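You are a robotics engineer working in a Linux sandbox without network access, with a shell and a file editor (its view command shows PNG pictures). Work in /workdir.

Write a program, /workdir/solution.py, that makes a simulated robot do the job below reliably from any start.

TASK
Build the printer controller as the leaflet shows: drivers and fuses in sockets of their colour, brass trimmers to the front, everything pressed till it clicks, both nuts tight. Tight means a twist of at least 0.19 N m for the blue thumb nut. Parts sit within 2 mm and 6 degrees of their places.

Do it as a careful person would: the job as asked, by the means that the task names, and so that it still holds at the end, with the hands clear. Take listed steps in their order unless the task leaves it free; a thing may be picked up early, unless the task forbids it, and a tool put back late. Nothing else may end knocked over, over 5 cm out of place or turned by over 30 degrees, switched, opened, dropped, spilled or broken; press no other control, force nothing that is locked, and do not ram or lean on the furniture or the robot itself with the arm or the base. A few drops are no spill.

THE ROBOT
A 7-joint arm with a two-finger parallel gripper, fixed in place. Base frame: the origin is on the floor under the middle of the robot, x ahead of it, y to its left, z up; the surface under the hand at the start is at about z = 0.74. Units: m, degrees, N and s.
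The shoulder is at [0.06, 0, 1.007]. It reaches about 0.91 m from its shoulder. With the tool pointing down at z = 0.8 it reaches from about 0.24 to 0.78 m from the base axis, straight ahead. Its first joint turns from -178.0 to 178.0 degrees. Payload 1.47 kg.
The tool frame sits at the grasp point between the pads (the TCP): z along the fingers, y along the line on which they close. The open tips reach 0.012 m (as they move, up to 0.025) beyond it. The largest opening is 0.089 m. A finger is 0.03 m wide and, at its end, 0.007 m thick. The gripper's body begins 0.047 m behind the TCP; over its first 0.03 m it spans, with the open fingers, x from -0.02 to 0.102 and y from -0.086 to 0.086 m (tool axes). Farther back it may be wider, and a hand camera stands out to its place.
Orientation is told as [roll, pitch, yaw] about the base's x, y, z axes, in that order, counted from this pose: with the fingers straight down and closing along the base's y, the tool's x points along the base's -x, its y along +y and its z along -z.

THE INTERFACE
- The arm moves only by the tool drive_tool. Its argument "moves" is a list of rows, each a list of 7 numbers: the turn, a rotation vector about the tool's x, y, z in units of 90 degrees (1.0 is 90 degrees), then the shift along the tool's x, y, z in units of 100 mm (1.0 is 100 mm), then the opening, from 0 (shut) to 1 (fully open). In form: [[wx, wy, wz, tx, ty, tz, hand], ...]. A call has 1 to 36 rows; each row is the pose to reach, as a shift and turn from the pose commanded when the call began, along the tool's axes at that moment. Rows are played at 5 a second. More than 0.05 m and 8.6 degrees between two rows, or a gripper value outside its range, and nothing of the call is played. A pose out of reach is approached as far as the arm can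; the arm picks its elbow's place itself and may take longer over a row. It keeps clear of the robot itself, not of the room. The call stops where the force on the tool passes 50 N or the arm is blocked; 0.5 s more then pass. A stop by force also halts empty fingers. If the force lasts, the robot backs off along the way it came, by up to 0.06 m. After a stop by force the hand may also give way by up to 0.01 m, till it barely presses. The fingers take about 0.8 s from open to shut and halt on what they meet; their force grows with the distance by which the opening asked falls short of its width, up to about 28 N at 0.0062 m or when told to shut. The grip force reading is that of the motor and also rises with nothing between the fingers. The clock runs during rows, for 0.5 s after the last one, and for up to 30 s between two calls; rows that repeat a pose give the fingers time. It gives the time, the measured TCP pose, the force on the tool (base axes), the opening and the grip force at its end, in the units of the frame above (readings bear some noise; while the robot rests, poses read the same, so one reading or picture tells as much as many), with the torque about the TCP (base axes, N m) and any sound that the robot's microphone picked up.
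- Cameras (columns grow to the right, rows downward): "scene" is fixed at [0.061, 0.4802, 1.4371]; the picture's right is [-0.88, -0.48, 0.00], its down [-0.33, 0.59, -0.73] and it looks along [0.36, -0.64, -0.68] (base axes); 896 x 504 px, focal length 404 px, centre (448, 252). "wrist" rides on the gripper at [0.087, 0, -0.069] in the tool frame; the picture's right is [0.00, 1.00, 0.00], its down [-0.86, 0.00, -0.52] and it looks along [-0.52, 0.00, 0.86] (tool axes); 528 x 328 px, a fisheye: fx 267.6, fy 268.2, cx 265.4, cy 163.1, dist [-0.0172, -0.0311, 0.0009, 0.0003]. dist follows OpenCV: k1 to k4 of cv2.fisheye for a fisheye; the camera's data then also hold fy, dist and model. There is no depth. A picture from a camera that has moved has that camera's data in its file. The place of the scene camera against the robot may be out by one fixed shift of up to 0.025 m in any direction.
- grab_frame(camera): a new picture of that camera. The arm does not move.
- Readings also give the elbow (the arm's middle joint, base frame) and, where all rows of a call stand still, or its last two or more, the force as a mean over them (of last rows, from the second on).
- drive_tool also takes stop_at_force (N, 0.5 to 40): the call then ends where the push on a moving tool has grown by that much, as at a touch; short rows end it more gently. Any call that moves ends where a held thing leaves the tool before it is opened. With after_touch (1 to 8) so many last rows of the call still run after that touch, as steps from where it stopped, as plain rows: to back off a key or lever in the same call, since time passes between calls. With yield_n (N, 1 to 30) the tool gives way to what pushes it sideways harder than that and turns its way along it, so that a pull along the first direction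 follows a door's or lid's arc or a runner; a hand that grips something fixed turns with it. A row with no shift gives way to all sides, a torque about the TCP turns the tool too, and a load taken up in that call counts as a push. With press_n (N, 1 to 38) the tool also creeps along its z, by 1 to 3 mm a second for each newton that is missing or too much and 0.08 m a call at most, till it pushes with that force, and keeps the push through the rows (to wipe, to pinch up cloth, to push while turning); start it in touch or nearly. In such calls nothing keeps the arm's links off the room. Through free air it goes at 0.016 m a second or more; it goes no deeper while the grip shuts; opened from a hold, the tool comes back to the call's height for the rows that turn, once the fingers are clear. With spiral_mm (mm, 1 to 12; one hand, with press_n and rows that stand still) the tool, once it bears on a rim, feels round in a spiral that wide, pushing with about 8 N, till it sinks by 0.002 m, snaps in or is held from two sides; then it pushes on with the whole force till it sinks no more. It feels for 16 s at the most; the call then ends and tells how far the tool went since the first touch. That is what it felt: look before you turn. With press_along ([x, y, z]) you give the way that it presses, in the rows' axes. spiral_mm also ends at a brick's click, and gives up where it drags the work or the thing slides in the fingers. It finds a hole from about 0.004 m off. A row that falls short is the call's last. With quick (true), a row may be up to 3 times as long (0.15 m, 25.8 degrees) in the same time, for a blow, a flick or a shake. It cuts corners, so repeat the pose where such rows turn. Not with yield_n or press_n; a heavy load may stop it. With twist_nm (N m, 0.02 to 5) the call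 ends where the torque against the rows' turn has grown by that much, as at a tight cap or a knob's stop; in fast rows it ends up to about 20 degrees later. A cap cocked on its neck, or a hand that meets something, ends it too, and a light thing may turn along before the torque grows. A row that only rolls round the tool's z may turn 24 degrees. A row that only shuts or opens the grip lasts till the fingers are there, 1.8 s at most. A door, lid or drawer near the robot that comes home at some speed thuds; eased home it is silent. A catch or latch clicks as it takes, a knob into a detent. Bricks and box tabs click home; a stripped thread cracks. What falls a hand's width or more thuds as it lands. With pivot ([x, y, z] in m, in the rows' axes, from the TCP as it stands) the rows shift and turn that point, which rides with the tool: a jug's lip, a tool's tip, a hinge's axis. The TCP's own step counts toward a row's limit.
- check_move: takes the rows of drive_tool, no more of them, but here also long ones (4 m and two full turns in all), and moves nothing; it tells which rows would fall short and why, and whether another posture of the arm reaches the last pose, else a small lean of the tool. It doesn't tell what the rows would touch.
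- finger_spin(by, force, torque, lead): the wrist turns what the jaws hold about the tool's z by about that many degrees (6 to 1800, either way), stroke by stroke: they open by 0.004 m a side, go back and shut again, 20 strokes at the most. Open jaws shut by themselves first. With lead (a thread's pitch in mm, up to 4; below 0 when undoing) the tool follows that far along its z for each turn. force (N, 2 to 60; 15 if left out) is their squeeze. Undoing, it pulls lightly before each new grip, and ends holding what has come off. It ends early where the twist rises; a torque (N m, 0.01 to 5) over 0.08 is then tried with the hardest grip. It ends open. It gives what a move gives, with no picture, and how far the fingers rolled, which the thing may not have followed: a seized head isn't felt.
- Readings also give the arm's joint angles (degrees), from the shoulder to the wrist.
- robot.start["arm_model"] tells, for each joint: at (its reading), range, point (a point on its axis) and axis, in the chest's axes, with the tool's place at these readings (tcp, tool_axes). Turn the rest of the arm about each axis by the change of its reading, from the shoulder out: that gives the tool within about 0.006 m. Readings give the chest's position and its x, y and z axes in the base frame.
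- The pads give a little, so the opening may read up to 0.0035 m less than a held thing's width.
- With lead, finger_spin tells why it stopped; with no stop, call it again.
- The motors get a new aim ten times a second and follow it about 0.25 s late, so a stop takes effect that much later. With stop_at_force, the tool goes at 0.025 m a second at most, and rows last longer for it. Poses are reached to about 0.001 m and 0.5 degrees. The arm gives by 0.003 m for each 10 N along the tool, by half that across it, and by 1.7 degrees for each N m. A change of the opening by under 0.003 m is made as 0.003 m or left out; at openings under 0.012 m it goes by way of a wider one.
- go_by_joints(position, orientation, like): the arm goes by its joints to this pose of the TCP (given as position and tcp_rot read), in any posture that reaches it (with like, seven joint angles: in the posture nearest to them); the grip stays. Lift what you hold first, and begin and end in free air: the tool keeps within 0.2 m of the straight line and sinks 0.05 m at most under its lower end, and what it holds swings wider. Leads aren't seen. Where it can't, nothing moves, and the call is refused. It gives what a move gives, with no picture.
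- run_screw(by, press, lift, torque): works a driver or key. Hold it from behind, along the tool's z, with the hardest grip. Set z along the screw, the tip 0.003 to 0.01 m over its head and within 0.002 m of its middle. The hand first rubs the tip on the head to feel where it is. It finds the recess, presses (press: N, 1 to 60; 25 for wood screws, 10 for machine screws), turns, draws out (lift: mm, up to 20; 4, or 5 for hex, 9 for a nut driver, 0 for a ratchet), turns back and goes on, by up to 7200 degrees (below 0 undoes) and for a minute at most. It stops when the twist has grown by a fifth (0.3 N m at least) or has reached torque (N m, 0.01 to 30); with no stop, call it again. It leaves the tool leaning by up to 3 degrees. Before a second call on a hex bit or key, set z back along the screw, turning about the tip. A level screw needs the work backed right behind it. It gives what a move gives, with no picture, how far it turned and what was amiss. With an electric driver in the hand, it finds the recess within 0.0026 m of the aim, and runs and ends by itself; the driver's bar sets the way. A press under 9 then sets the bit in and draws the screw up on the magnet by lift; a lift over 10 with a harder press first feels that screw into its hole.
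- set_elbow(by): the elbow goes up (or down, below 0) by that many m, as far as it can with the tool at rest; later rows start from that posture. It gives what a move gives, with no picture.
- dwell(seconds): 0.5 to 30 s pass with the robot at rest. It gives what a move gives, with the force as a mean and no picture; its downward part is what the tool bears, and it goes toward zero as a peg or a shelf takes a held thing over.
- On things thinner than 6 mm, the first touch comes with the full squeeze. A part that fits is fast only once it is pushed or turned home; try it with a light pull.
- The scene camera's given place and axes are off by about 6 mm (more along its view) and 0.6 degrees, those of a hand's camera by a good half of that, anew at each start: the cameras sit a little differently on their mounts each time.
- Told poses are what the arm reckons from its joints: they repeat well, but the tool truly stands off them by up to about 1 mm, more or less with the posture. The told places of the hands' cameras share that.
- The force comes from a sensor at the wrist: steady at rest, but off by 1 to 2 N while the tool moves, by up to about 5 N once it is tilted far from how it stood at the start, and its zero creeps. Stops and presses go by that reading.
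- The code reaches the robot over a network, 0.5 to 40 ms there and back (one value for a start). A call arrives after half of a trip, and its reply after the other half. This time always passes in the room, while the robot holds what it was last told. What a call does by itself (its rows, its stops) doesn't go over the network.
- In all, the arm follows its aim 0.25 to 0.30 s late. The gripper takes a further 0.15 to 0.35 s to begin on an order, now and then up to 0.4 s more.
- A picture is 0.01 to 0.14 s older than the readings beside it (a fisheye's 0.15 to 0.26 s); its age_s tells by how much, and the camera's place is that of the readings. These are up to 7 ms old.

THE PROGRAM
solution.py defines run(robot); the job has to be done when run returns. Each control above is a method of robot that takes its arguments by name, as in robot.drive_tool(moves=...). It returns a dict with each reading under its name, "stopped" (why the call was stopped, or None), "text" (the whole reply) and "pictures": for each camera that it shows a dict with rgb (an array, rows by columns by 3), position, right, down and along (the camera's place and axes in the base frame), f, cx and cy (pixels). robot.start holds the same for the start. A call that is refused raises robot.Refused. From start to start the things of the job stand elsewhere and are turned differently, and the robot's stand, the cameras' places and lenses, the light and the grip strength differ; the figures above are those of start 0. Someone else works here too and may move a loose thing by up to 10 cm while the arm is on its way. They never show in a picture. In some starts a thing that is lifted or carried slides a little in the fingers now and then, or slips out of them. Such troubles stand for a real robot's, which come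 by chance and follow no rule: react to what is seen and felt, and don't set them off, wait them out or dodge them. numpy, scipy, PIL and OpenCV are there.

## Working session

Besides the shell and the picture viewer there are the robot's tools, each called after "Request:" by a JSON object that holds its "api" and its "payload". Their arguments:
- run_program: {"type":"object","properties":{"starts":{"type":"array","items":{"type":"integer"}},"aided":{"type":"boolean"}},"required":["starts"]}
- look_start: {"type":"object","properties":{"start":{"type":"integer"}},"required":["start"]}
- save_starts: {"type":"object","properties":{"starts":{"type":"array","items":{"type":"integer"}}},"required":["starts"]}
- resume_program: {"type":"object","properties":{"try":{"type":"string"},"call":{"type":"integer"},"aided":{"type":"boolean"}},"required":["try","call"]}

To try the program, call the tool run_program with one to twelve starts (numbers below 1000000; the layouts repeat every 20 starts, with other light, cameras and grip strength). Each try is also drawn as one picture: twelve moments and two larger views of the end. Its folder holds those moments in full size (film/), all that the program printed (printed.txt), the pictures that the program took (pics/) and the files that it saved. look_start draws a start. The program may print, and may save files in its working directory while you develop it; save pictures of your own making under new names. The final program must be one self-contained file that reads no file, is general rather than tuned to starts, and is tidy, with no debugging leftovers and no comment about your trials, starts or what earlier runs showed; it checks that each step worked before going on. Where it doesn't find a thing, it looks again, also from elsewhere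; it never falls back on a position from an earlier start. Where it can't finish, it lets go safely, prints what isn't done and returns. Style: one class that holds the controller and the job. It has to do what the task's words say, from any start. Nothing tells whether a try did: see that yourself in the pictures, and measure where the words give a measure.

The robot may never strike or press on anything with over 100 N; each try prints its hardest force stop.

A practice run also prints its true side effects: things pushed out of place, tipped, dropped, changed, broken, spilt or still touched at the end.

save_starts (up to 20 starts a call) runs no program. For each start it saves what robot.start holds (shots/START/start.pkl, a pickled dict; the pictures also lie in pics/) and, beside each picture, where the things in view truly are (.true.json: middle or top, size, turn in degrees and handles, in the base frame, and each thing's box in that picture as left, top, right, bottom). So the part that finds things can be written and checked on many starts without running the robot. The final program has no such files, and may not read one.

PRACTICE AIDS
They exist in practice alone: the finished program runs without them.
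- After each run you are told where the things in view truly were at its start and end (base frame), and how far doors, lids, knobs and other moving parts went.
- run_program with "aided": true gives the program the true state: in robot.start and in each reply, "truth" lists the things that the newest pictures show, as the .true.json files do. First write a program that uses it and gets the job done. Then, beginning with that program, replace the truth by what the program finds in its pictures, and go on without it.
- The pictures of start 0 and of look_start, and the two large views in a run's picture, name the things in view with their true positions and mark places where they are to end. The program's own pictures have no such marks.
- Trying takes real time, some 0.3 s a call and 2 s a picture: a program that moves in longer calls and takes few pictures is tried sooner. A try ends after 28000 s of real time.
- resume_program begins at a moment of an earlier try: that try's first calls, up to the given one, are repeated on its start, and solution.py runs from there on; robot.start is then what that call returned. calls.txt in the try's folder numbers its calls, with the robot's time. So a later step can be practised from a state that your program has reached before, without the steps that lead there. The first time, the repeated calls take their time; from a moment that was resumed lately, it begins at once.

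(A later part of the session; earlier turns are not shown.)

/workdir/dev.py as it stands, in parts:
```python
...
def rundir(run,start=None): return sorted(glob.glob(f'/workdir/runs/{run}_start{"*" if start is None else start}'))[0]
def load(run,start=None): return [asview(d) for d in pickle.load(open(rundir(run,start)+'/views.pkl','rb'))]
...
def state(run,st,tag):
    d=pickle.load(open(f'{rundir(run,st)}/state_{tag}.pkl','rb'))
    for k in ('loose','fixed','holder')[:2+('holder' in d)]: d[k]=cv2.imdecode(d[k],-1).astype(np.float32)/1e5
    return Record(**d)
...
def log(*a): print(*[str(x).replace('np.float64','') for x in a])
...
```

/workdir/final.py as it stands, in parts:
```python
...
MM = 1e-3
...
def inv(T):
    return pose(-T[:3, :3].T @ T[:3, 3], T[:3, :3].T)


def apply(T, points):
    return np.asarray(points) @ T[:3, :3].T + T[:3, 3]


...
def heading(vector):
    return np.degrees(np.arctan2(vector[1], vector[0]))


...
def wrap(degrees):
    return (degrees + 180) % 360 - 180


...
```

```bash
cd /workdir; ./nt 039 173 11 200 | sed -n '80,140p'; cat dev.py
```

```text
short -0.7
travel failed True
travel failed True
TROUBLE red fuse a pose is out of reach
put down [308.3 -177.8 742.5 90.0 -0.0 165.0] cost -823 touch -0.6
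ranked red fuse 1.35 [308.3 -177.8]
inspect red fuse [307.9 -178.5 742.0 88.9 -1.7 164.0] 0.82 0.82 True
 truth [0.4 0.4 0.5] 164.0 90
grip red fuse [0.0 23.7 26.9 180.0 30.0 90.0] cost 0 0 w 18.8 gap 28.8 slanted direct
hover [308.0 -178.1 742.5 90.0 -0.0 164.3] 0.88 'off' [-0. 0.4]
slant touch -0.8059449602291213
short 0.2
travel failed True
travel failed True
TROUBLE red fuse a pose is out of reach
put down [280.0 -204.7 742.5 90.0 -0.0 150.0] cost -792 touch -0.8
ranked red fuse 1.35 [280.0 -204.7]
inspect red fuse [279.9 -204.8 741.8 86.8 -0.9 149.3] 0.77 0.97 True
 truth [0.3 0.7 0.5] 150.0 90
grip red fuse [0.0 23.7 26.9 180.0 30.0 90.0] cost 0 0 w 18.8 gap 28.8 slanted direct
hover [280.3 -204.5 742.5 90.0 -0.0 149.3] 0.87 'off' [0.4 0.3]
slant touch -0.809573954824172
short 0.3
travel failed True
travel failed True
TROUBLE red fuse a pose is out of reach
stray red fuse [146. 2. 7.] 0.19
inspect red fuse [421.9 -156.6 744.4 95.8 0.0 -4.2] 0.7 0.88 True
 truth [-0.3 0.1 1.4] 176.0 98
 truth stray [[141.1 -1.8 4. ] -94 98] found [141.2 -1.5 2.6]
grip red fuse [0.0 23.5 21.5 90.0 90.0 0.0] cost 517 117 w 18.8 gap 28.8 
hover [421.9 -156.9 742.6 90.0 -0.0 -2.8] 0.37 'off' [-0.1 -0.3]
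short 0.1
put down [339.7 -86.4 742.5 90.0 -0.0 -30.0] cost -789 touch -0.2
inspect red fuse [340.6 -85.8 741.8 87.1 -0.3 -30.3] 0.87 0.81 True
 truth [-0.8 -0. 0.5] 150.0 90
grip red fuse [0.0 23.7 26.9 180.0 30.0 90.0] cost 0 0 w 18.8 gap 28.8 slanted direct
hover [340.0 -86.0 742.5 90.0 -0.0 -29.6] 0.85 'off' [-0.6 -0.2]
slant touch -0.5011189300730967
short 0.5
travel failed True
travel failed True
TROUBLE red fuse a pose is out of reach
put down [357.0 -273.9 742.5 90.0 -0.0 -165.0] cost -784 touch -0.6
ranked red fuse 1.35 [357.0 -273.9]
inspect red fuse [356.9 -274.8 741.8 88.2 0.8 -165.4] 0.83 0.93 True
 truth [-0.6 0.6 0.5] 14.0 90
grip red fuse [-0.0 23.7 26.9 180.0 30.0 90.0] cost 0 0 w 18.8 gap 28.8 slanted direct
hover [356.8 -274.6 742.5 90.0 0.0 -165.9] 0.85 'off' [-0.2 0.2]
slant touch -0.7998563449331808
short 0.4
truth in hand [-1.1 0.4 0.1] tilt 1 yaw -180
in hand 0.31 2.16 [-0.6 -0. -0.1] [0.1 -0.1 -0. ] 0.29 1.76 [-0. 0.1 -1.6] [0. -2.2 -0. ] gap 0.0
touched [0.7 0. 5.4] seat yaw in tool 90
offered [-0.1 -0.6 4.2]
pecked [0.7 0.5 1.7] 2.5
pressed [-0.4 -0.5 -1.9] True
==== checkpoint 12 call 2036 real 2664 sim 903
ranked yellow fuse 0.94 [240.0 167.7]
inspect yellow fuse [239.0 167.5 742.1 88.9 -1.4 36.5] 0.85 0.93 True
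 truth [-0.6 0.2 0.5] 37.0 90
import os; os.environ["OPENBLAS_NUM_THREADS"]="1"
import pickle,sys,time,json,glob
for _f in sorted(glob.glob('/workdir/src/[a-y]_*.py')): exec(compile(open(_f).read(),_f,'exec'))
np.set_printoptions(precision=2,suppress=True,linewidth=190)
from vw import grid,label
def asview(d):
    v=Record(**d); v.rgb=v.rgb.astype(np.float32)/255; v.hidden=hidden_by_hand(v,2); return v
def rundir(run,start=None): return sorted(glob.glob(f'/workdir/runs/{run}_start{"*" if start is None else start}'))[0]
def load(run,start=None): return [asview(d) for d in pickle.load(open(rundir(run,start)+'/views.pkl','rb'))]
def picview(p,tool,gap,corr=np.eye(4),name=''):
    told=pose(p['position'],Rotation.from_matrix(np.c_[p['right'],p['down'],p['along']]).as_matrix())
    return asview(dict(camera=told@corr,focal=np.array([p['f'],p['fy']]),centre=np.array([p['cx'],p['cy']]),lens=np.r_[p['dist'][::-1],1],size=(528,328),rgb=p['rgb'],softness=0.85,tool=tool,gap=gap,name=name))
def oldload(run):
    C=pickle.load(open('/workdir/cal3.pkl','rb'))[1]
    return [picview(s['pic'],pose(s['p'],s['R']),s['gap'],C,s['name']) for s in pickle.load(open(rundir(run)+'/shots.pkl','rb')) if 'fy' in s['pic']]
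def startview(s):
    st=pickle.load(open(f'/workdir/shots/{s}/start.pkl','rb'))
    return picview(st['pictures']['wrist'],pose(st['position'],Rotation.from_euler('xyz',st['tcp_rot'],degrees=True).as_matrix()@np.diag([-1,1,-1])),st['finger_gap'])
def truth(s): return json.load(open(f'/workdir/shots/{s%20}/pics/000_scene.true.json'))['things']
def u8(rgb,g=1): return np.ascontiguousarray(np.clip(rgb[...,::-1]*255*g,0,255).astype(np.uint8))
def overlay(v,items,window=None,k=4,raw=False,margin=8):
    if window is None: window=window_round(v,apply(items[0][1],items[0][0].points),margin)
    l,t,r,b=window
    im=cv2.resize(v.rgb[t:b,l:r,::-1],None,fx=k,fy=k,interpolation=cv2.INTER_CUBIC)
    im=np.clip(im*235/max(np.percentile(im,99.5),0.25),0,255).astype(np.uint8)
    if not raw:
      for m,T in items:
        f=m.shade[draw(v,m,T,window,k)]
        e=(f!=np.roll(f,1,0))|(f!=np.roll(f,1,1)); im[e]=(0.4*im[e]+0.6*np.array([0,255,255])).astype(np.uint8)
    return np.ascontiguousarray(im[::-1,::-1] if v.lens is not None else im)
def pad(im,w,h):
    s=min(1,w/im.shape[1],h/im.shape[0]); im=cv2.resize(im,None,fx=s,fy=s,interpolation=cv2.INTER_AREA) if s<1 else im
    o=np.zeros((h,w,3),np.uint8); o[:im.shape[0],:im.shape[1]]=im[:h,:w]; return o
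def show(T): return np.round(np.r_[T[:3,3]*1000,Rotation.from_matrix(T[:3,:3]).as_euler('xyz',degrees=True)],1).tolist()
def P(x,y,z,yaw): return shift(x*MM,y*MM,z*MM)@turn(Z,yaw)
def surveyed(run,st):
    base,mount=pickle.load(open(rundir(run,st)+'/cal.pkl','rb'))[:2]
    vs=[v for v in load(run,st) if 'survey' in v.name or 'listcomp' in v.name]
    for v in vs: v.camera=v.tool@mount; v.hidden=hidden_by_hand(v,2)
    return base,vs
PB={p.name.replace(' driver',' stepper driver').replace('heat sink','small heat sink').replace('terminal','green terminal'):p for p in SMALL_PARTS}
def state(run,st,tag):
    d=pickle.load(open(f'{rundir(run,st)}/state_{tag}.pkl','rb'))
    for k in ('loose','fixed','holder')[:2+('holder' in d)]: d[k]=cv2.imdecode(d[k],-1).astype(np.float32)/1e5
    return Record(**d)
ALL={p.name:p for p in [BOARD,COVER,*SMALL_PARTS]}
def R6(x,y,z,a,b,c): return pose(np.array([x,y,z])*MM,Rotation.from_euler('xyz',[a,b,c],degrees=True).as_matrix())
def crop(v,p,items,h=45,k=3,raw=False):
    u=project(v,p); l,t=int(np.clip(u[0]-h,0,528-2*h)),int(np.clip(u[1]-h,0,328-2*h))
    return overlay(v,items,(l,t,l+2*h,t+2*h),k=k,raw=raw)
def log(*a): print(*[str(x).replace('np.float64','') for x in a])
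def sheet(ims,cols=3,w=None,h=None,name='a'):
    w=w or max(i.shape[1] for i in ims); h=h or max(i.shape[0] for i in ims)
    ims=[pad(i,w,h) for i in ims]
    while len(ims)%cols: ims.append(ims[0]*0)
    cv2.imwrite(f'/workdir/v/{name}.png',np.vstack([np.hstack(ims[i:i+cols]) for i in range(0,len(ims),cols)]))
def builder(run,st,tag):
    g={}; os.chdir('/tmp'); exec(open('/workdir/src/z_dev.py').read().replace("def show(","def _show(").replace('def log(','def _log(').replace('np.set_printoptions','dict'),globals()); os.chdir('/workdir')
    return restore(None,rundir(run,st),tag)
def samples(run='030',starts=(61,65,68,72)):
    import re
    for st in starts:
        V=load(run,st); base=state(run,st,0).base
        Ps=[v for v in V if 'portraits' in v.name]; sets=[Ps[i:i+5] for i in range(0,len(Ps),5)]; lines=open(rundir(run,st)+'/log.txt').read().split('==== checkpoint')
        for chunk in lines:
            m=re.search(r'SAMPLE (\d+) (.*?) (\d+) \[',chunk)
            if not m or 'INJECTED' not in chunk: continue
            i,name,n=int(m[1]),m[2],int(m[3]); k=[s[0].number for s in sets].index(n)
            if st==61 and i>10: continue
            def tr(vs): return {(t['name'],tuple(t['centre'])):t for v in vs for t in v.truth or [] if isinstance(t,dict) and 'centre' in t and name.split()[0] in t['name'] and name.split()[-1] in t['name']}
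            old=tr(sets[k-1]); new=[t for key,t in tr(sets[k]).items() if all(np.linalg.norm(np.subtract(key[1],o[1]))>0.003 for o in old)]
            new=min(new,key=lambda t:np.linalg.norm(t['centre']-base[:3,3]),default=None)
            fitted=[j for j in (0,2,4,5,7,16) if j<i and not (st==72 and j==5)]
            yield Record(st=st,step=i,part=ALL[name],before=sets[k-1],after=sets[k],base=base,truth=new,fitted=fitted,at=None if new is None else apply(inv(base),new['centre'])/MM)
def SS(): return [Record(**{**s,'part':ALL[s['part']]}) for s in pickle.load(open('/tmp/S.pkl','rb'))]
```

```bash
cd /workdir; awk '/checkpoint 13 /,/checkpoint 14 /' runs/039_start157/log.txt | cut -c1-220 | tail -22; cat > t.py <<'EOF'
from dev import *
for st in (157,120,132,162,167,170,171,173,174,176,178,183):
    V=load('039',st); last={}
    for v in V:
        for t in v.truth or []:
            if isinstance(t,dict) and 'centre' in t: last[t['name'],round(t['centre'][0],2),round(t['centre'][1],2)]=(t,v.step)
    base=state('039',st,0).base
    out=[]
    for (n,_,_),(t,step) in last.items():
        p=apply(inv(base),t['centre'])/MM
        if abs(p[0])<100 and abs(p[1])<30 and step>=15 and p[2]>15 and 'cover' not in n: out.append((n.split()[-1][:3],round(p[0]),round(t['centre'][2]*1000-740,1),t.get('tilt')))
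    print(st,*[f'{n}:{z}'+(f'/{t}' if t else '') for n,x,z,t in sorted(out)])
EOF
python3 t.py
```

```text
# short 0.3
935 set_gap<take 3 504.8 243.5 770.2 [-0.1, -0.1, -161.7] F [-1.3, -0.3, 1.1] g 15.1 q7 5
936 creep<take 5 6 504.3 243.3 782.9 [-0.1, -0.1, -161.6] F [-0.8, -0.5, 0.5] g 15.1 q7 6
938 follow<travel 21 345.2 380.7 803.7 [0.0, 0.0, -45.4] F [-1.0, -0.3, 0.6] g 15.1 q7 -78
940 picture 113 check_hold<offer<insert
# truth in hand [ 0.2 -0.1  0.2] tilt 0 yaw -90
# in hand ((0.9), (14.26), ([ 1. ,  0.1, -0.1]), ([-0., -3., -0.])) ((0.91), (14.44), ([0.3, 0.1, 0.2]), ([ 0. , -1.7, -0.1])) gap 0.0
941 follow<offer 3 376.1 410.1 803.8 [-0.1, 0.0, -45.0] F [-1.1, -0.1, 0.5] g 15.1 q7 -78
943 follow<settle 1 375.7 410.1 802.5 [-0.1, 0.0, -45.4] F [-0.6, -0.2, 0.5] g 15.1 q7 -78
945 follow<settle 1 374.3 409.9 803.8 [0.2, 0.4, -45.4] F [-1.0, -0.3, 0.4] g 15.1 q7 -78
947 creep<feel 24 4 374.9 410.5 791.2 [-0.1, 0.0, -45.4] F [-1.5, -0.7, 1.7] g 15.1 q7 -77 stopped in row 17: TOUCH
# touched [ 0.1 -0.5  5.7] seat yaw in tool -90
948 press<insert 6 7 2 374.8 410.5 790.0 [0.0, 0.1, -45.3] F [-2.9, -0.7, 5.7] g 15.1 q7 -77
# offered [ 0.2 -0.6  4.5]
949 press<peck 6 13 2 374.9 409.8 789.2 [0.4, 0.1, -45.4] F [-1.6, -0.6, 11.7] g 15.1 q7 -77
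# pecked [-0.  -0.6  3.7] 0.8
950 press<insert 6 16 2 375.1 410.0 786.3 [0.4, 0.1, -45.4] F [-2.6, -2.0, 13.9] g 15.1 q7 -77 heard: snap
# pressed [ 0.3 -0.   0.8] True
951 press<insert 6 3 2 375.1 410.0 786.3 [0.2, 0.1, -45.4] F [-0.3, 0.9, 3.6] g 15.1 q7 -77
952 set_gap<release 3 373.8 408.6 785.0 [0.2, 0.1, -45.4] F [-2.5, -1.9, 3.4] g 23.9 q7 -77
953 follow<lift 4 373.9 409.4 813.6 [0.2, 0.1, -45.4] F [-1.4, -0.4, 0.6] g 24.4 q7 -78
# ==== checkpoint 14 call 954 real 973 sim 472
157 blo:24.0 blo:24.0 boa:16.0 dri:21.0 dri:21.0 dri:21.0 dri:21.0 dri:21.0 fus:24.0 fus:24.0 mod:23.0/1 sin:33.0 sin:33.0 sin:33.0 sin:32.0 sin:33.0
120 blo:24.0 blo:24.0 boa:16.0 dri:21.0 dri:21.0 dri:21.0 dri:21.0 dri:21.0 fus:24.0/1 fus:24.0/1 mod:22.0 sin:33.0 sin:33.0 sin:33.0 sin:32.0 sin:33.0
132 blo:24.0 blo:24.0 boa:16.0 dri:21.0 dri:21.0 dri:21.0 dri:21.0 dri:21.0 fus:23.0 fus:23.0 mod:22.0 sin:33.0 sin:33.0 sin:33.0 sin:33.0 sin:33.0
162 blo:24.0 boa:16.0 dri:21.0 dri:21.0 dri:21.0 dri:21.0 dri:21.0 fus:24.0/4 fus:24.0/3 mod:22.0 sin:32.0 sin:33.0 sin:33.0 sin:32.0 sin:32.0
167 blo:24.0 blo:24.0 boa:16.0 dri:21.0 dri:21.0 dri:21.0 dri:21.0 dri:21.0 fus:24.0/2 fus:24.0/2 mod:21.0 sin:33.0 sin:33.0 sin:33.0 sin:33.0 sin:33.0
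170 blo:24.0 boa:16.0 dri:21.0 dri:21.0 dri:21.0 dri:21.0 dri:21.0 fus:23.0 fus:23.0 mod:21.0/1 sin:33.0 sin:33.0 sin:33.0 sin:33.0 sin:33.0
171 blo:24.0 blo:24.0 boa:16.0 dri:21.0 dri:21.0 dri:21.0 dri:21.0 dri:21.0 fus:24.0/1 fus:24.0/1 mod:22.0 sin:33.0 sin:33.0 sin:33.0 sin:32.0 sin:33.0
173 blo:24.0 boa:16.0 dri:21.0 dri:21.0 dri:21.0 dri:21.0 dri:21.0 fus:25.0/5 fus:24.0/2 mod:22.0 sin:33.0 sin:33.0 sin:33.0 sin:33.0 sin:33.0
174 blo:24.0 blo:24.0 boa:16.0 dri:21.0 dri:21.0 dri:21.0 dri:21.0 dri:21.0 fus:24.0 fus:24.0/3 mod:22.0 sin:32.0 sin:33.0 sin:33.0 sin:33.0 sin:33.0
176 blo:24.0 boa:16.0 dri:21.0 dri:21.0 dri:21.0 dri:21.0 dri:21.0 fus:24.0 fus:24.0/2 mod:21.0 sin:33.0 sin:32.0 sin:33.0 sin:32.0 sin:33.0
178 blo:24.0 blo:24.0 boa:16.0 dri:21.0 dri:21.0 dri:21.0 dri:21.0 dri:21.0 fus:24.0/2 fus:24.0/2 mod:22.0 sin:33.0 sin:33.0 sin:33.0 sin:33.0 sin:33.0
183 blo:24.0 blo:24.0 boa:16.0 dri:21.0 dri:21.0 dri:21.0 dri:21.0 dri:21.0 fus:23.0 fus:24.0 mod:21.0 sin:33.0 sin:33.0 sin:33.0 sin:32.0 sin:33.0
```

```bash
cd /workdir; grep -v "^#" runs/039_start173/log.txt | awk '($1>1425 && $1<1443) || ($1>2005 && $1<2030)' | cut -c1-250; awk '/checkpoint 13 /,/checkpoint 14 /' runs/039_start162/log.txt | cut -c1-220 | tail -14
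```

```text
1427 follow<settle 1 563.2 -118.0 765.5 [0.0, 60.0, 89.9] F [0.5, 0.1, -0.8] g 28.8 q7 128
1429 follow<settle 1 564.7 -118.8 766.4 [-0.1, 60.0, 89.9] F [0.7, 0.2, -0.9] g 28.8 q7 128
1432 set_gap<take 3 564.6 -118.7 766.4 [-0.1, 60.0, 89.9] F [0.7, 0.2, -0.8] g 18.8 q7 128
1433 creep<take 5 6 563.6 -118.8 778.1 [0.0, 60.0, 89.9] F [0.4, -0.1, -0.7] g 18.8 q7 127
1434 check travel<offer row 17 (row 17: joint 4 at its end (1 is at the shoulder); short by 0.072 m and 0.0 degrees; another posture of 
1435 check travel<offer row 13, 15 (row 13: the arm would meet the robot's body; short by 0.029 m and 7.0 degrees; another posture of th
1437 follow<mend_posture 9 468.4 -96.0 960.3 [-0.2, 59.9, 89.8] F [-0.1, 0.1, -0.7] g 18.8 q7 131
1438 mend_posture<travel go_by_joints [0.46884052304020846, -0.09617393992245887, 0.96] [0, 0, np.float64(89.89999999999998)] [np.float64(-13.23735545150363), -15, 0, 130, 0, 60, np.float64(76.86264454849636)] 469.1 -95.8 959.7 [0.1, 0.0, 89.7] F [0.
1440 check travel<offer row 17 (row 17: joint 4 at its end (1 is at the shoulder); short by 0.073 m and 0.0 degrees; another posture of 
1441 check travel<offer row 15 (row 15: the arm would meet the robot's body; short by 0.123 m and 0.0 degrees; another posture of the ar
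2006 follow<travel 22 349.5 -248.5 819.1 [-0.1, 60.1, 104.9] F [-0.5, 0.4, -0.7] g 29.1 q7 159
2007 follow<travel 1 350.2 -248.9 797.4 [-0.2, 60.1, 104.8] F [0.0, -0.1, -0.3] g 29.1 q7 164
2009 picture 238 look_again<take<fetch
2010 follow<settle 1 350.1 -248.7 796.9 [0.0, 60.0, 103.9] F [-0.1, 0.0, -0.2] g 29.1 q7 164
2012 creep<take 12 5 350.8 -248.5 769.3 [-0.1, 60.0, 103.9] F [0.0, -0.2, -0.3] g 29.1 q7 169
2013 creep<take 10 3 350.8 -248.4 765.4 [-0.1, 60.0, 103.9] F [-0.1, -0.1, 0.2] g 28.8 q7 170 stopped in row 10: TOUCH
2015 follow<settle 1 350.8 -248.5 765.4 [-0.1, 60.0, 103.9] F [-0.2, -0.1, -0.1] g 29.1 q7 170
2017 follow<settle 1 349.4 -248.9 766.6 [-0.1, 60.0, 103.9] F [0.1, -0.2, -0.4] g 29.1 q7 170
2020 set_gap<take 3 349.4 -248.9 766.6 [-0.1, 60.0, 104.4] F [0.0, -0.5, -0.4] g 18.8 q7 170
2021 creep<take 5 6 349.5 -248.6 778.2 [-0.1, 60.0, 104.3] F [-0.1, -0.3, -0.6] g 18.8 q7 168
2023 follow<travel 22 368.4 -71.6 858.6 [35.0, -18.4, -98.8] F [0.4, -0.5, -0.3] g 18.8 q7 -9
2024 follow<travel 16 337.2 12.3 798.7 [0.4, -29.9, -0.2] F [-0.2, -0.4, -0.2] g 18.8 q7 -56
2026 picture 239 check_hold<offer<insert
2027 follow<offer 3 381.2 13.0 799.0 [-0.1, -30.0, 0.0] F [-0.5, -0.6, -0.3] g 18.8 q7 -46
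2029 creep<feel 23 4 380.7 13.4 787.4 [-0.1, -30.0, 0.0] F [-0.2, -0.6, 0.5] g 18.8 q7 -34 stopped in row 14: TOUCH
1505 follow<offer 3 405.4 75.7 804.1 [0.3, 0.2, 180.0] F [0.3, -0.1, 0.5] g 20.4 q7 13
1507 creep<feel 24 4 404.9 75.5 792.2 [-0.2, 0.2, 179.9] F [-0.1, 0.0, 1.7] g 20.4 q7 12 stopped in row 16: TOUCH
# touched [-0.1 -0.3  6. ] seat yaw in tool 0
1508 press<insert 6 7 2 405.0 75.5 791.3 [-0.2, 0.2, 179.9] F [-2.6, -0.5, 7.8] g 20.4 q7 12
# offered [-0.  -0.3  5.1]
1509 press<peck 6 13 2 404.9 75.3 790.0 [-0.3, 0.5, 180.0] F [-0.8, 0.2, 11.0] g 20.4 q7 12
# pecked [ 0.5 -0.1  3.8] 1.3
1510 press<insert 6 16 2 404.7 75.2 788.6 [-0.3, 0.7, 179.9] F [-1.2, -0.6, 14.7] g 20.4 q7 12
1511 press<insert 6 26 2 404.9 75.2 786.5 [-0.1, 0.6, 179.9] F [0.5, 0.3, 0.5] g 20.4 q7 12 heard: snap stopped in row 2: the force on the tool passed its limit at 50 N (the readings are from after the stop); the command
# pressed [-0.1 -0.6  0.3] True
1512 press<insert 6 3 2 404.9 75.2 786.5 [-0.1, 0.6, 179.9] F [0.3, 0.3, 0.9] g 20.4 q7 12
1513 set_gap<release 3 404.9 75.2 786.6 [-0.1, 0.6, 179.9] F [-0.2, 0.3, 1.2] g 29.1 q7 12
1514 follow<lift 4 404.5 75.2 816.1 [-0.1, 0.6, 179.9] F [0.0, 0.0, 0.6] g 30.0 q7 13
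# ==== checkpoint 14 call 1515 real 1765 sim 704
```

```bash
cd /workdir; python3 - <<'EOF'
import json
t=json.load(open('/workdir/shots/0/pics/000_scene.true.json'))
print([k for k in t]); print([x for x in t['things'] if 'fuse' in x['name']][:1]); print({k:v for k,v in t.items() if k!='things'})
EOF
```

```text
['time_s', 'things']
[{'name': 'red fuse', 'centre': [0.425, 0.18, 0.755], 'size': [0.019, 0.005, 0.019], 'yaw': -90.0, 'tilt': 0, 'foot_top_z': [0.745, 0.764], 'box': [354, 347, 363, 359]}]
{'time_s': 0.0}
```

View /workdir/start0/pics/000_wrist.png

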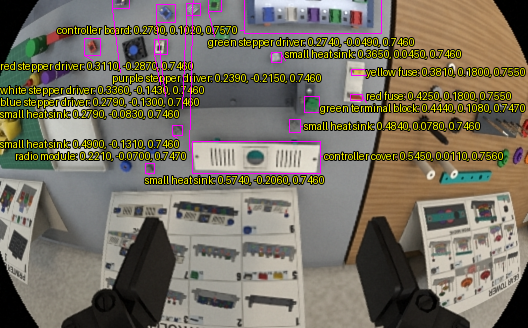

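```bash
cd /workdir; cat > t.py <<'EOF'
from dev import *
import re,collections
rows=[]
for d in sorted(glob.glob('/workdir/runs/03[89]_start*')):
    run,st=re.search(r'(\d+)_start(\d+)',d).groups()
    try: V=pickle.load(open(d+'/views.pkl','rb'))
    except Exception: continue
    base=state(run,int(st),0).base; last={}
    for v in V:
        for t in v.get('truth') or []:
            if isinstance(t,dict) and 'centre' in t and v['step']>=14:
                p=apply(inv(base),t['centre'])/MM
                if abs(p[0])<100 and abs(p[1])<30 and p[2]>15 and ('fuse' in t['name'] or 'radio' in t['name']): last[t['name']]=(p,t)
    L=open(d+'/log.txt').read().split('==== checkpoint')
    for step,name in ((11,'red fuse'),(12,'yellow fuse'),(13,'radio module')):
        ch=[c for c in L if c.startswith(f' {step} ')]
        if name in last and ch:
            p,t=last[name]; c=ch[0]
            g=re.findall(r'# grip .*',c)[-1]
            pr=re.findall(r'# (pressed|pushed) (.*)',c)[-1:]
            snap=[re.search(r'press<\w+ 6 (\d+)',l).group(1) for l in c.split('\n') if 'snap' in l and 'press<' in l]
            rows.append((name[-4:],round(p[2],1),t['tilt'],round(wrap(2*(t['yaw']-heading(base[:3,0])))/2),t['foot_top_z'],'slanted' in g,snap,pr,st))
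for r in sorted(rows,key=lambda r:r[:3]): print(*r)
EOF
python3 t.py
```

```text
dule 21.0 0 0 [0.754, 0.768] False ['20'] [('pushed', '[ 0.   0.5 -1.3] True')] 167
dule 21.0 0 0 [0.755, 0.768] False ['16'] [('pressed', '[ 0.2  0.2 -0.4] True')] 176
dule 21.0 0 0 [0.754, 0.768] False ['16'] [('pressed', '[ 0.4 -0.2  1.2] True')] 183
dule 21.0 1 0 [0.755, 0.768] False ['16'] [('pressed', '[ 0.3 -0.4 -0.4] True')] 170
dule 22.0 0 0 [0.756, 0.769] False ['16'] [('pressed', '[-0.3  0.2  0.8] True')] 123
dule 22.0 0 0 [0.755, 0.769] False ['16'] [('pressed', '[-0.1  0.3 -0. ] True')] 124
dule 22.0 0 0 [0.755, 0.769] False ['26'] [('pressed', '[ 0.5  0.1 -0.1] True')] 125
dule 22.0 0 0 [0.755, 0.769] False ['16'] [('pressed', '[-0.3  0.3  0.2] True')] 128
dule 22.0 0 0 [0.756, 0.769] False ['16'] [('pressed', '[0.2 0.1 0.7] True')] 146
dule 22.0 0 0 [0.756, 0.769] False ['16'] [('pressed', '[-0.5  0.5 -0.2] True')] 120
dule 22.0 0 0 [0.755, 0.769] False ['16'] [('pressed', '[-0.6 -0.1 -0.3] True')] 132
dule 22.0 0 0 [0.756, 0.769] False ['26'] [('pressed', '[-0.1 -0.6  0.3] True')] 162
dule 22.0 0 0 [0.756, 0.769] False ['16'] [('pressed', '[-0.7  0.   0.2] True')] 171
dule 22.0 0 0 [0.755, 0.769] False ['16'] [('pressed', '[-0.1  0.3  0. ] True')] 173
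dule 22.0 0 0 [0.756, 0.769] False ['16'] [('pressed', '[-0.1 -0.3  0.4] True')] 174
dule 22.0 0 0 [0.755, 0.769] False ['16'] [('pressed', '[-0.4 -0.1  0.4] True')] 178
dule 22.0 1 0 [0.755, 0.769] False ['16'] [('pressed', '[-1.3  0.   0.2] True')] 121
dule 22.0 1 0 [0.755, 0.769] False ['16'] [('pressed', '[-0.2  0.1 -0.4] True')] 139
dule 22.0 1 0 [0.755, 0.768] False ['16'] [('pressed', '[-0.2  0.  -0.3] True')] 149
dule 22.0 1 0 [0.756, 0.769] False ['16'] [('pressed', '[ 0.4 -0.8  0.4] True')] 157
dule 23.0 0 0 [0.756, 0.769] False ['16'] [('pressed', '[-0.6 -0.1  0.5] True')] 135
dule 23.0 1 0 [0.756, 0.77] False ['16'] [('pressed', '[ 0.3 -0.   0.8] True')] 157
fuse 23.0 0 0 [0.754, 0.773] False ['16'] [('pressed', '[-0.5  0.6 -1.9] True')] 123
fuse 23.0 0 0 [0.754, 0.773] False ['16'] [('pressed', '[ 0.2  0.5 -2.1] True')] 123
fuse 23.0 0 0 [0.754, 0.773] True ['16'] [('pressed', '[ 0.3  0.4 -1.2] True')] 139
fuse 23.0 0 0 [0.754, 0.773] False ['16'] [('pressed', '[-0.2 -0.4 -1.9] True')] 139
fuse 23.0 0 0 [0.754, 0.773] False ['16'] [('pressed', '[ 0.3  0.6 -1.7] True')] 132
fuse 23.0 0 0 [0.754, 0.773] False ['16'] [('pressed', '[ 0.5  0.5 -1.9] True')] 132
fuse 23.0 0 0 [0.754, 0.773] False ['16'] [('pressed', '[-0.4  0.1 -1.7] True')] 170
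fuse 23.0 0 0 [0.754, 0.773] False ['16'] [('pressed', '[ 0.6  0.3 -2. ] True')] 170
fuse 23.0 0 0 [0.754, 0.773] False ['16'] [('pressed', '[-0.3  0.3 -1.9] True')] 183
fuse 24.0 0 0 [0.754, 0.773] False ['16'] [('pressed', '[-0.2  0.1 -1.6] True')] 125
fuse 24.0 0 0 [0.754, 0.773] True ['16'] [('pressed', '[-0.2  0.1 -2.8] True')] 135
fuse 24.0 0 0 [0.754, 0.773] False ['16'] [('pressed', '[ 0.5  0.1 -2. ] True')] 135
fuse 24.0 0 0 [0.754, 0.773] False ['16'] [('pressed', '[-0.6  0.4 -1.6] True')] 149
fuse 24.0 0 0 [0.754, 0.773] True ['26'] [('pressed', '[ 0.8 -0.7 -7.4] True')] 149
fuse 24.0 0 0 [0.754, 0.773] False ['16'] [('pressed', '[-0.5  0.4 -2.1] True')] 157
fuse 24.0 0 0 [0.754, 0.773] True ['16'] [('pressed', '[ 0.4 -0.8 -1.2] True')] 157
fuse 24.0 0 0 [0.754, 0.773] False ['26'] [('pressed', '[-0.3  0.7 -2.3] True')] 157
fuse 24.0 0 0 [0.754, 0.773] True ['26'] [('pressed', '[ 0.2  0.5 -6.5] True')] 157
fuse 24.0 0 0 [0.754, 0.773] False ['26'] [('pressed', '[-0.6  0.4 -2.4] True')] 174
fuse 24.0 0 0 [0.754, 0.773] False ['16'] [('pressed', '[-0.7  0.4 -1.7] True')] 176
fuse 24.0 0 0 [0.754, 0.773] False ['16'] [('pressed', '[ 0.6  0.6 -2.5] True')] 183
fuse 24.0 1 0 [0.754, 0.773] False ['16'] [('pressed', '[-0.6  0.5 -1.8] True')] 121
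fuse 24.0 1 0 [0.754, 0.773] True ['26'] [('pressed', '[-0.1  0.2 -5.6] True')] 125
fuse 24.0 1 0 [0.754, 0.773] True ['16'] [('pressed', '[-0.2 -0.1 -1. ] True')] 146
fuse 24.0 1 0 [0.754, 0.773] False ['16'] [('pressed', '[-0.8  0.3 -2.3] True')] 120
fuse 24.0 1 0 [0.754, 0.773] False ['16'] [('pressed', '[-0.6 -0.1 -2.1] True')] 120
fuse 24.0 1 0 [0.754, 0.773] True ['16'] [('pressed', '[-0.1  0.4 -1.9] True')] 171
fuse 24.0 1 0 [0.754, 0.773] True ['16'] [('pressed', '[ 0.3  0.3 -1. ] True')] 171
fuse 24.0 2 0 [0.754, 0.774] False ['16'] [('pressed', '[-0.5 -0.1 -2.7] True')] 121
fuse 24.0 2 0 [0.754, 0.774] True ['26'] [('pressed', '[-0.5 -0.4 -6.2] True')] 124
fuse 24.0 2 0 [0.754, 0.774] False ['16'] [('pressed', '[ 0.6  0.6 -1.7] True')] 124
fuse 24.0 2 0 [0.754, 0.774] False ['16'] [('pressed', '[-0.1  0.2 -1.8] True')] 128
fuse 24.0 2 0 [0.754, 0.774] False ['16'] [('pressed', '[ 0.3  0.2 -2.1] True')] 128
fuse 24.0 2 0 [0.754, 0.774] True ['16'] [('pressed', '[ 0.3  0.  -1.8] True')] 146
fuse 24.0 2 0 [0.754, 0.774] False ['26'] [('pressed', '[-0.1  0.9 -2.4] True')] 167
fuse 24.0 2 0 [0.754, 0.774] True ['26'] [('pressed', '[ 0.  -0.5 -6. ] True')] 167
fuse 24.0 2 0 [0.754, 0.774] True ['16'] [('pressed', '[ 0.1  0.5 -1.8] True')] 173
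fuse 24.0 2 0 [0.754, 0.774] False ['16'] [('pressed', '[-0.2 -0.4 -2. ] True')] 176
fuse 24.0 2 0 [0.754, 0.774] False ['16'] [('pressed', '[-0.3  0.1 -1.8] True')] 178
fuse 24.0 2 0 [0.754, 0.774] False ['16'] [('pressed', '[-0.6 -0.2 -2. ] True')] 178
fuse 24.0 3 0 [0.754, 0.774] False ['16'] [('pressed', '[-0.3  0.4 -1.8] True')] 162
fuse 24.0 3 0 [0.754, 0.774] True ['16'] [('pressed', '[ 0.  -0.1 -1.2] True')] 174
fuse 24.0 4 0 [0.754, 0.774] False ['16'] [('pressed', '[-1.7  0.5 -1.8] True')] 162
fuse 25.0 5 0 [0.754, 0.775] True ['16'] [('pressed', '[-0.4 -0.5 -1.9] True')] 173
```

```bash
cd /workdir; cat > t.py <<'EOF'
from dev import *
import re,collections
for st in (162,173,174,178,157):
    V=pickle.load(open(rundir('039',st)+'/views.pkl','rb')); base=state('039',st,0).base; seq=collections.defaultdict(list)
    for v in V:
        for t in v.get('truth') or []:
            if isinstance(t,dict) and 'centre' in t and v['step']>=11:
                p=apply(inv(base),t['centre'])/MM
                if abs(p[0])<100 and abs(p[1])<30 and p[2]>15 and ('fuse' in t['name'] or 'radio' in t['name']):
                    e=(round(p[2]),t['tilt'],t['foot_top_z'][1])
                    if not seq[t['name']] or seq[t['name']][-1][1]!=e: seq[t['name']].append((v['step'],e))
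    print(st,dict(seq))
EOF
python3 t.py; awk '/checkpoint 11 /,/checkpoint 12 /' runs/039_start162/log.txt | cut -c1-200 | tail -22;  awk '/checkpoint 11 /,/checkpoint 12 /' runs/039_start173/log.txt | cut -c1-200 | tail -22
```

```text
162 {'red fuse': [(12, (24, 2, 0.774)), (14, (24, 4, 0.774))], 'yellow fuse': [(13, (24, 0, 0.773)), (14, (24, 3, 0.774))], 'radio module': [(14, (22, 1, 0.769)), (15, (22, 0, 0.769))]}
173 {'red fuse': [(12, (25, 1, 0.774)), (13, (25, 0, 0.774)), (14, (25, 5, 0.775))], 'yellow fuse': [(13, (24, 1, 0.773)), (14, (24, 3, 0.774)), (16, (24, 2, 0.774))], 'radio module': [(14, (22, 0, 0.769))]}
174 {'red fuse': [(12, (23, 0, 0.773)), (16, (24, 0, 0.773))], 'yellow fuse': [(13, (24, 1, 0.773)), (16, (24, 3, 0.774))], 'radio module': [(14, (22, 0, 0.769))]}
178 {'red fuse': [(12, (23, 0, 0.773)), (14, (24, 3, 0.774)), (15, (24, 2, 0.774))], 'yellow fuse': [(13, (23, 0, 0.773)), (14, (24, 3, 0.774)), (15, (24, 2, 0.774))], 'radio module': [(14, (22, 0, 0.769))]}
157 {'red fuse': [(12, (23, 0, 0.773)), (15, (24, 0, 0.773))], 'yellow fuse': [(13, (23, 0, 0.773)), (16, (24, 0, 0.773))], 'radio module': [(14, (23, 1, 0.77))]}
# short -0.7
1407 set_gap<take 3 424.9 280.3 779.5 [0.3, 0.0, -89.7] F [0.3, 0.0, 0.9] g 5.1 q7 -53
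1408 creep<take 5 6 424.6 279.8 791.7 [0.3, 0.0, -89.7] F [0.4, -0.1, 0.6] g 5.1 q7 -53
1410 follow<travel 10 362.6 113.5 806.6 [-0.2, 0.0, -90.5] F [0.1, -0.1, 0.8] g 5.1 q7 -66
1412 picture 204 check_hold<offer<insert
# truth in hand [-0.7 -0.6 -1.8] tilt 0 yaw -180
# in hand ((0.59), (0.21), ([-1.2,  0.1, -0.2]), ([-0. , -0.4,  0. ])) ((0.87), (0.31), ([ 0.2,  0.1, -2.8]), ([-0.,  2.,  0.])) gap 0.0
1413 follow<offer 3 405.2 115.2 809.1 [-0.1, -1.8, -90.3] F [-0.1, -0.1, 0.6] g 5.1 q7 -67
1415 follow<settle 1 406.1 115.3 809.0 [-0.1, -1.8, -90.3] F [-0.1, -0.3, 0.7] g 5.1 q7 -67
1417 follow<settle 1 405.0 115.3 810.4 [0.4, -2.3, -89.7] F [0.2, -0.3, 0.5] g 5.1 q7 -66
1419 creep<feel 23 4 405.2 114.4 797.0 [0.4, -1.9, -90.2] F [-0.2, -0.2, 1.5] g 5.1 q7 -67 stopped in row 16: TOUCH
# touched [-0.7  0.3  4.6] seat yaw in tool 0
1420 press<insert 6 7 2 405.2 114.3 796.1 [0.4, -1.9, -90.3] F [-2.2, -1.7, 7.1] g 5.1 q7 -67
# offered [-0.8  0.3  3.7]
1421 press<peck 6 13 2 405.1 113.7 794.4 [0.7, -1.8, -90.3] F [-0.8, -0.7, 10.7] g 5.1 q7 -67
# pecked [ 1.4 -0.4  2. ] 1.7
1422 press<insert 6 16 2 405.0 113.4 790.6 [0.7, -1.9, -90.2] F [1.4, 0.7, 8.6] g 5.1 q7 -67 heard: snap
# pressed [-1.7  0.5 -1.8] True
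1423 press<insert 6 3 2 405.2 113.5 790.6 [0.3, -2.0, -90.2] F [0.5, 0.7, 4.5] g 5.1 q7 -67
1424 set_gap<release 3 403.6 112.5 789.1 [0.3, -2.0, -90.2] F [0.0, -0.1, 0.7] g 14.7 q7 -67
1425 follow<lift 4 403.6 112.5 819.2 [0.4, -2.0, -90.1] F [-0.1, 0.0, 0.7] g 14.7 q7 -67
# ==== checkpoint 12 call 1426 real 1597 sim 650
2017 follow<settle 1 349.4 -248.9 766.6 [-0.1, 60.0, 103.9] F [0.1, -0.2, -0.4] g 29.1 q7 170
# short 0.4
2020 set_gap<take 3 349.4 -248.9 766.6 [-0.1, 60.0, 104.4] F [0.0, -0.5, -0.4] g 18.8 q7 170
2021 creep<take 5 6 349.5 -248.6 778.2 [-0.1, 60.0, 104.3] F [-0.1, -0.3, -0.6] g 18.8 q7 168
2023 follow<travel 22 368.4 -71.6 858.6 [35.0, -18.4, -98.8] F [0.4, -0.5, -0.3] g 18.8 q7 -9
2024 follow<travel 16 337.2 12.3 798.7 [0.4, -29.9, -0.2] F [-0.2, -0.4, -0.2] g 18.8 q7 -56
2026 picture 239 check_hold<offer<insert
# truth in hand [-1.1  0.4  0.1] tilt 1 yaw -180
# in hand ((0.31), (2.16), ([-0.6, -0. , -0.1]), ([ 0.1, -0.1, -0. ])) ((0.29), (1.76), ([-0. ,  0.1, -1.6]), ([ 0. , -2.2, -0. ])) gap 0.0
2027 follow<offer 3 381.2 13.0 799.0 [-0.1, -30.0, 0.0] F [-0.5, -0.6, -0.3] g 18.8 q7 -46
2029 creep<feel 23 4 380.7 13.4 787.4 [-0.1, -30.0, 0.0] F [-0.2, -0.6, 0.5] g 18.8 q7 -34 stopped in row 14: TOUCH
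# touched [0.7 0.  5.4] seat yaw in tool 90
2030 press<insert 6 7 2 381.3 12.6 786.2 [-0.1, -30.5, -0.1] F [-1.4, -1.6, 8.3] g 18.8 q7 -32
# offered [-0.1 -0.6  4.2]
2031 press<peck 6 13 2 381.2 12.0 783.7 [0.0, -30.8, -0.1] F [-2.8, -0.8, 13.7] g 18.8 q7 -29
# pecked [0.7 0.5 1.7] 2.5
2032 press<insert 6 16 2 381.2 12.3 780.1 [0.0, -30.9, 0.0] F [-0.5, -0.1, 11.8] g 18.8 q7 -24 heard: snap
# pressed [-0.4 -0.5 -1.9] True
2033 press<insert 6 3 2 381.2 12.2 781.4 [-0.3, -30.2, 0.0] F [7.6, -0.6, -8.1] g 18.8 q7 -28
2034 set_gap<release 3 381.2 12.2 781.4 [-0.3, -30.2, 0.0] F [-0.2, -0.6, -0.3] g 28.0 q7 -28
2035 follow<lift 4 378.7 11.9 811.8 [-0.3, -30.2, -0.1] F [-0.3, -0.5, 0.1] g 28.0 q7 -59
# ==== checkpoint 12 call 2036 real 2664 sim 903
```

```bash
cd /workdir; cat > t.py <<'EOF'
from dev import *
import re,collections
for d in sorted(glob.glob('/workdir/runs/03[89]_start*')):
    run,st=re.search(r'(\d+)_start(\d+)',d).groups()
    try: V=pickle.load(open(d+'/views.pkl','rb'))
    except Exception: continue
    base=state(run,int(st),0).base; seq=collections.defaultdict(dict)
    for v in V:
        for t in v.get('truth') or []:
            if isinstance(t,dict) and 'centre' in t and v['step']>=12:
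                p=apply(inv(base),t['centre'])/MM
                if abs(p[0])<100 and abs(p[1])<30 and p[2]>15 and 'fuse' in t['name']: seq[t['name'][0]][v['step']]=t['tilt']
    L=open(d+'/log.txt').read().split('==== checkpoint'); w=[]
    for step in (13,14,15):
        ch=[c for c in L if c.startswith(f' {step} ')]
        if ch and re.findall(r'# grip .* w ([\d.]+)',ch[0]): w.append(re.findall(r'# grip .* w ([\d.]+)',ch[0])[-1]+('P' if 'pushed' in ch[0] else ''))
    print(st,w,{k:[s.get(i) for i in (13,14,15,16)] for k,s in seq.items()})
EOF
python3 t.py
```

```text
120 [] {}
121 ['20.3', '11.0', '11.0'] {'r': [0, 1, 1, 1], 'y': [2, 2, 2, 2]}
123 ['15.2', '11.0', '11.0'] {'r': [0, 0, 0, 0], 'y': [0, 0, 0, 0]}
124 ['20.3', '11.0', '11.0'] {'r': [0, 2, 2, 2], 'y': [0, 2, 2, 2]}
125 ['15.2', '21.0', '11.0'] {'r': [0, 0, 1, 1], 'y': [0, 0, 0, 0]}
128 ['20.3', '11.0', '11.0'] {'r': [0, 2, 2, 2], 'y': [0, 2, 2, 2]}
132 [] {}
135 ['15.2', '11.0', '11.0'] {'r': [0, 0, 0, 0], 'y': [0, 0, 0, 0]}
139 ['15.2', '11.0', '11.0'] {'r': [0, 0, 0, 0], 'y': [0, 0, 0, 0]}
146 ['20.3', '11.0', '11.0'] {'r': [0, 2, 1, 1], 'y': [0, 3, 2, 2]}
149 ['15.2', '11.0', '11.0'] {'r': [0, 0, 0, 0], 'y': [0, 0, 0, 0]}
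157 ['15.2', '11.0', '11.0'] {'r': [0, 0, 0, 0], 'y': [0, 0, 0, 0]}
120 ['15.2', '21.0', '21.0'] {'r': [0, 0, 1, 1], 'y': [0, 0, 0, 1]}
132 ['15.2', '11.0', '11.0'] {'r': [0, 0, 0, 0], 'y': [0, 0, 0, 0]}
157 ['15.2', '11.0', '11.0'] {'r': [0, 0, 0, 0], 'y': [0, 0, 0, 0]}
162 ['20.3', '11.0', '11.0'] {'r': [2, 4, 4, 4], 'y': [0, 3, 3, 3]}
167 ['20.3P', '21.0', '11.0'] {'r': [0, 1, 2, 2], 'y': [0, 2, 2, 2]}
170 ['15.2', '11.0', '11.0'] {'r': [0, 0, 0, 0], 'y': [0, 0, 0, 0]}
171 ['20.3', '11.0', '11.0'] {'r': [0, 1, 1, 1], 'y': [0, 1, 1, 1]}
173 ['20.3', '21.0', '11.0'] {'r': [0, 5, 5, 5], 'y': [1, 3, 3, 2]}
174 ['15.2', '11.0', '21.0'] {'r': [0, 0, 0, 0], 'y': [1, 1, 1, 3]}
176 ['20.3', '11.0', '11.0'] {'r': [0, 1, 0, 0], 'y': [0, 2, 2, 2]}
178 ['20.3', '11.0', '11.0'] {'r': [0, 3, 2, 2], 'y': [0, 3, 2, 2]}
183 ['15.2', '11.0', '11.0'] {'r': [0, 0, 0, 0], 'y': [0, 0, 0, 0]}
```

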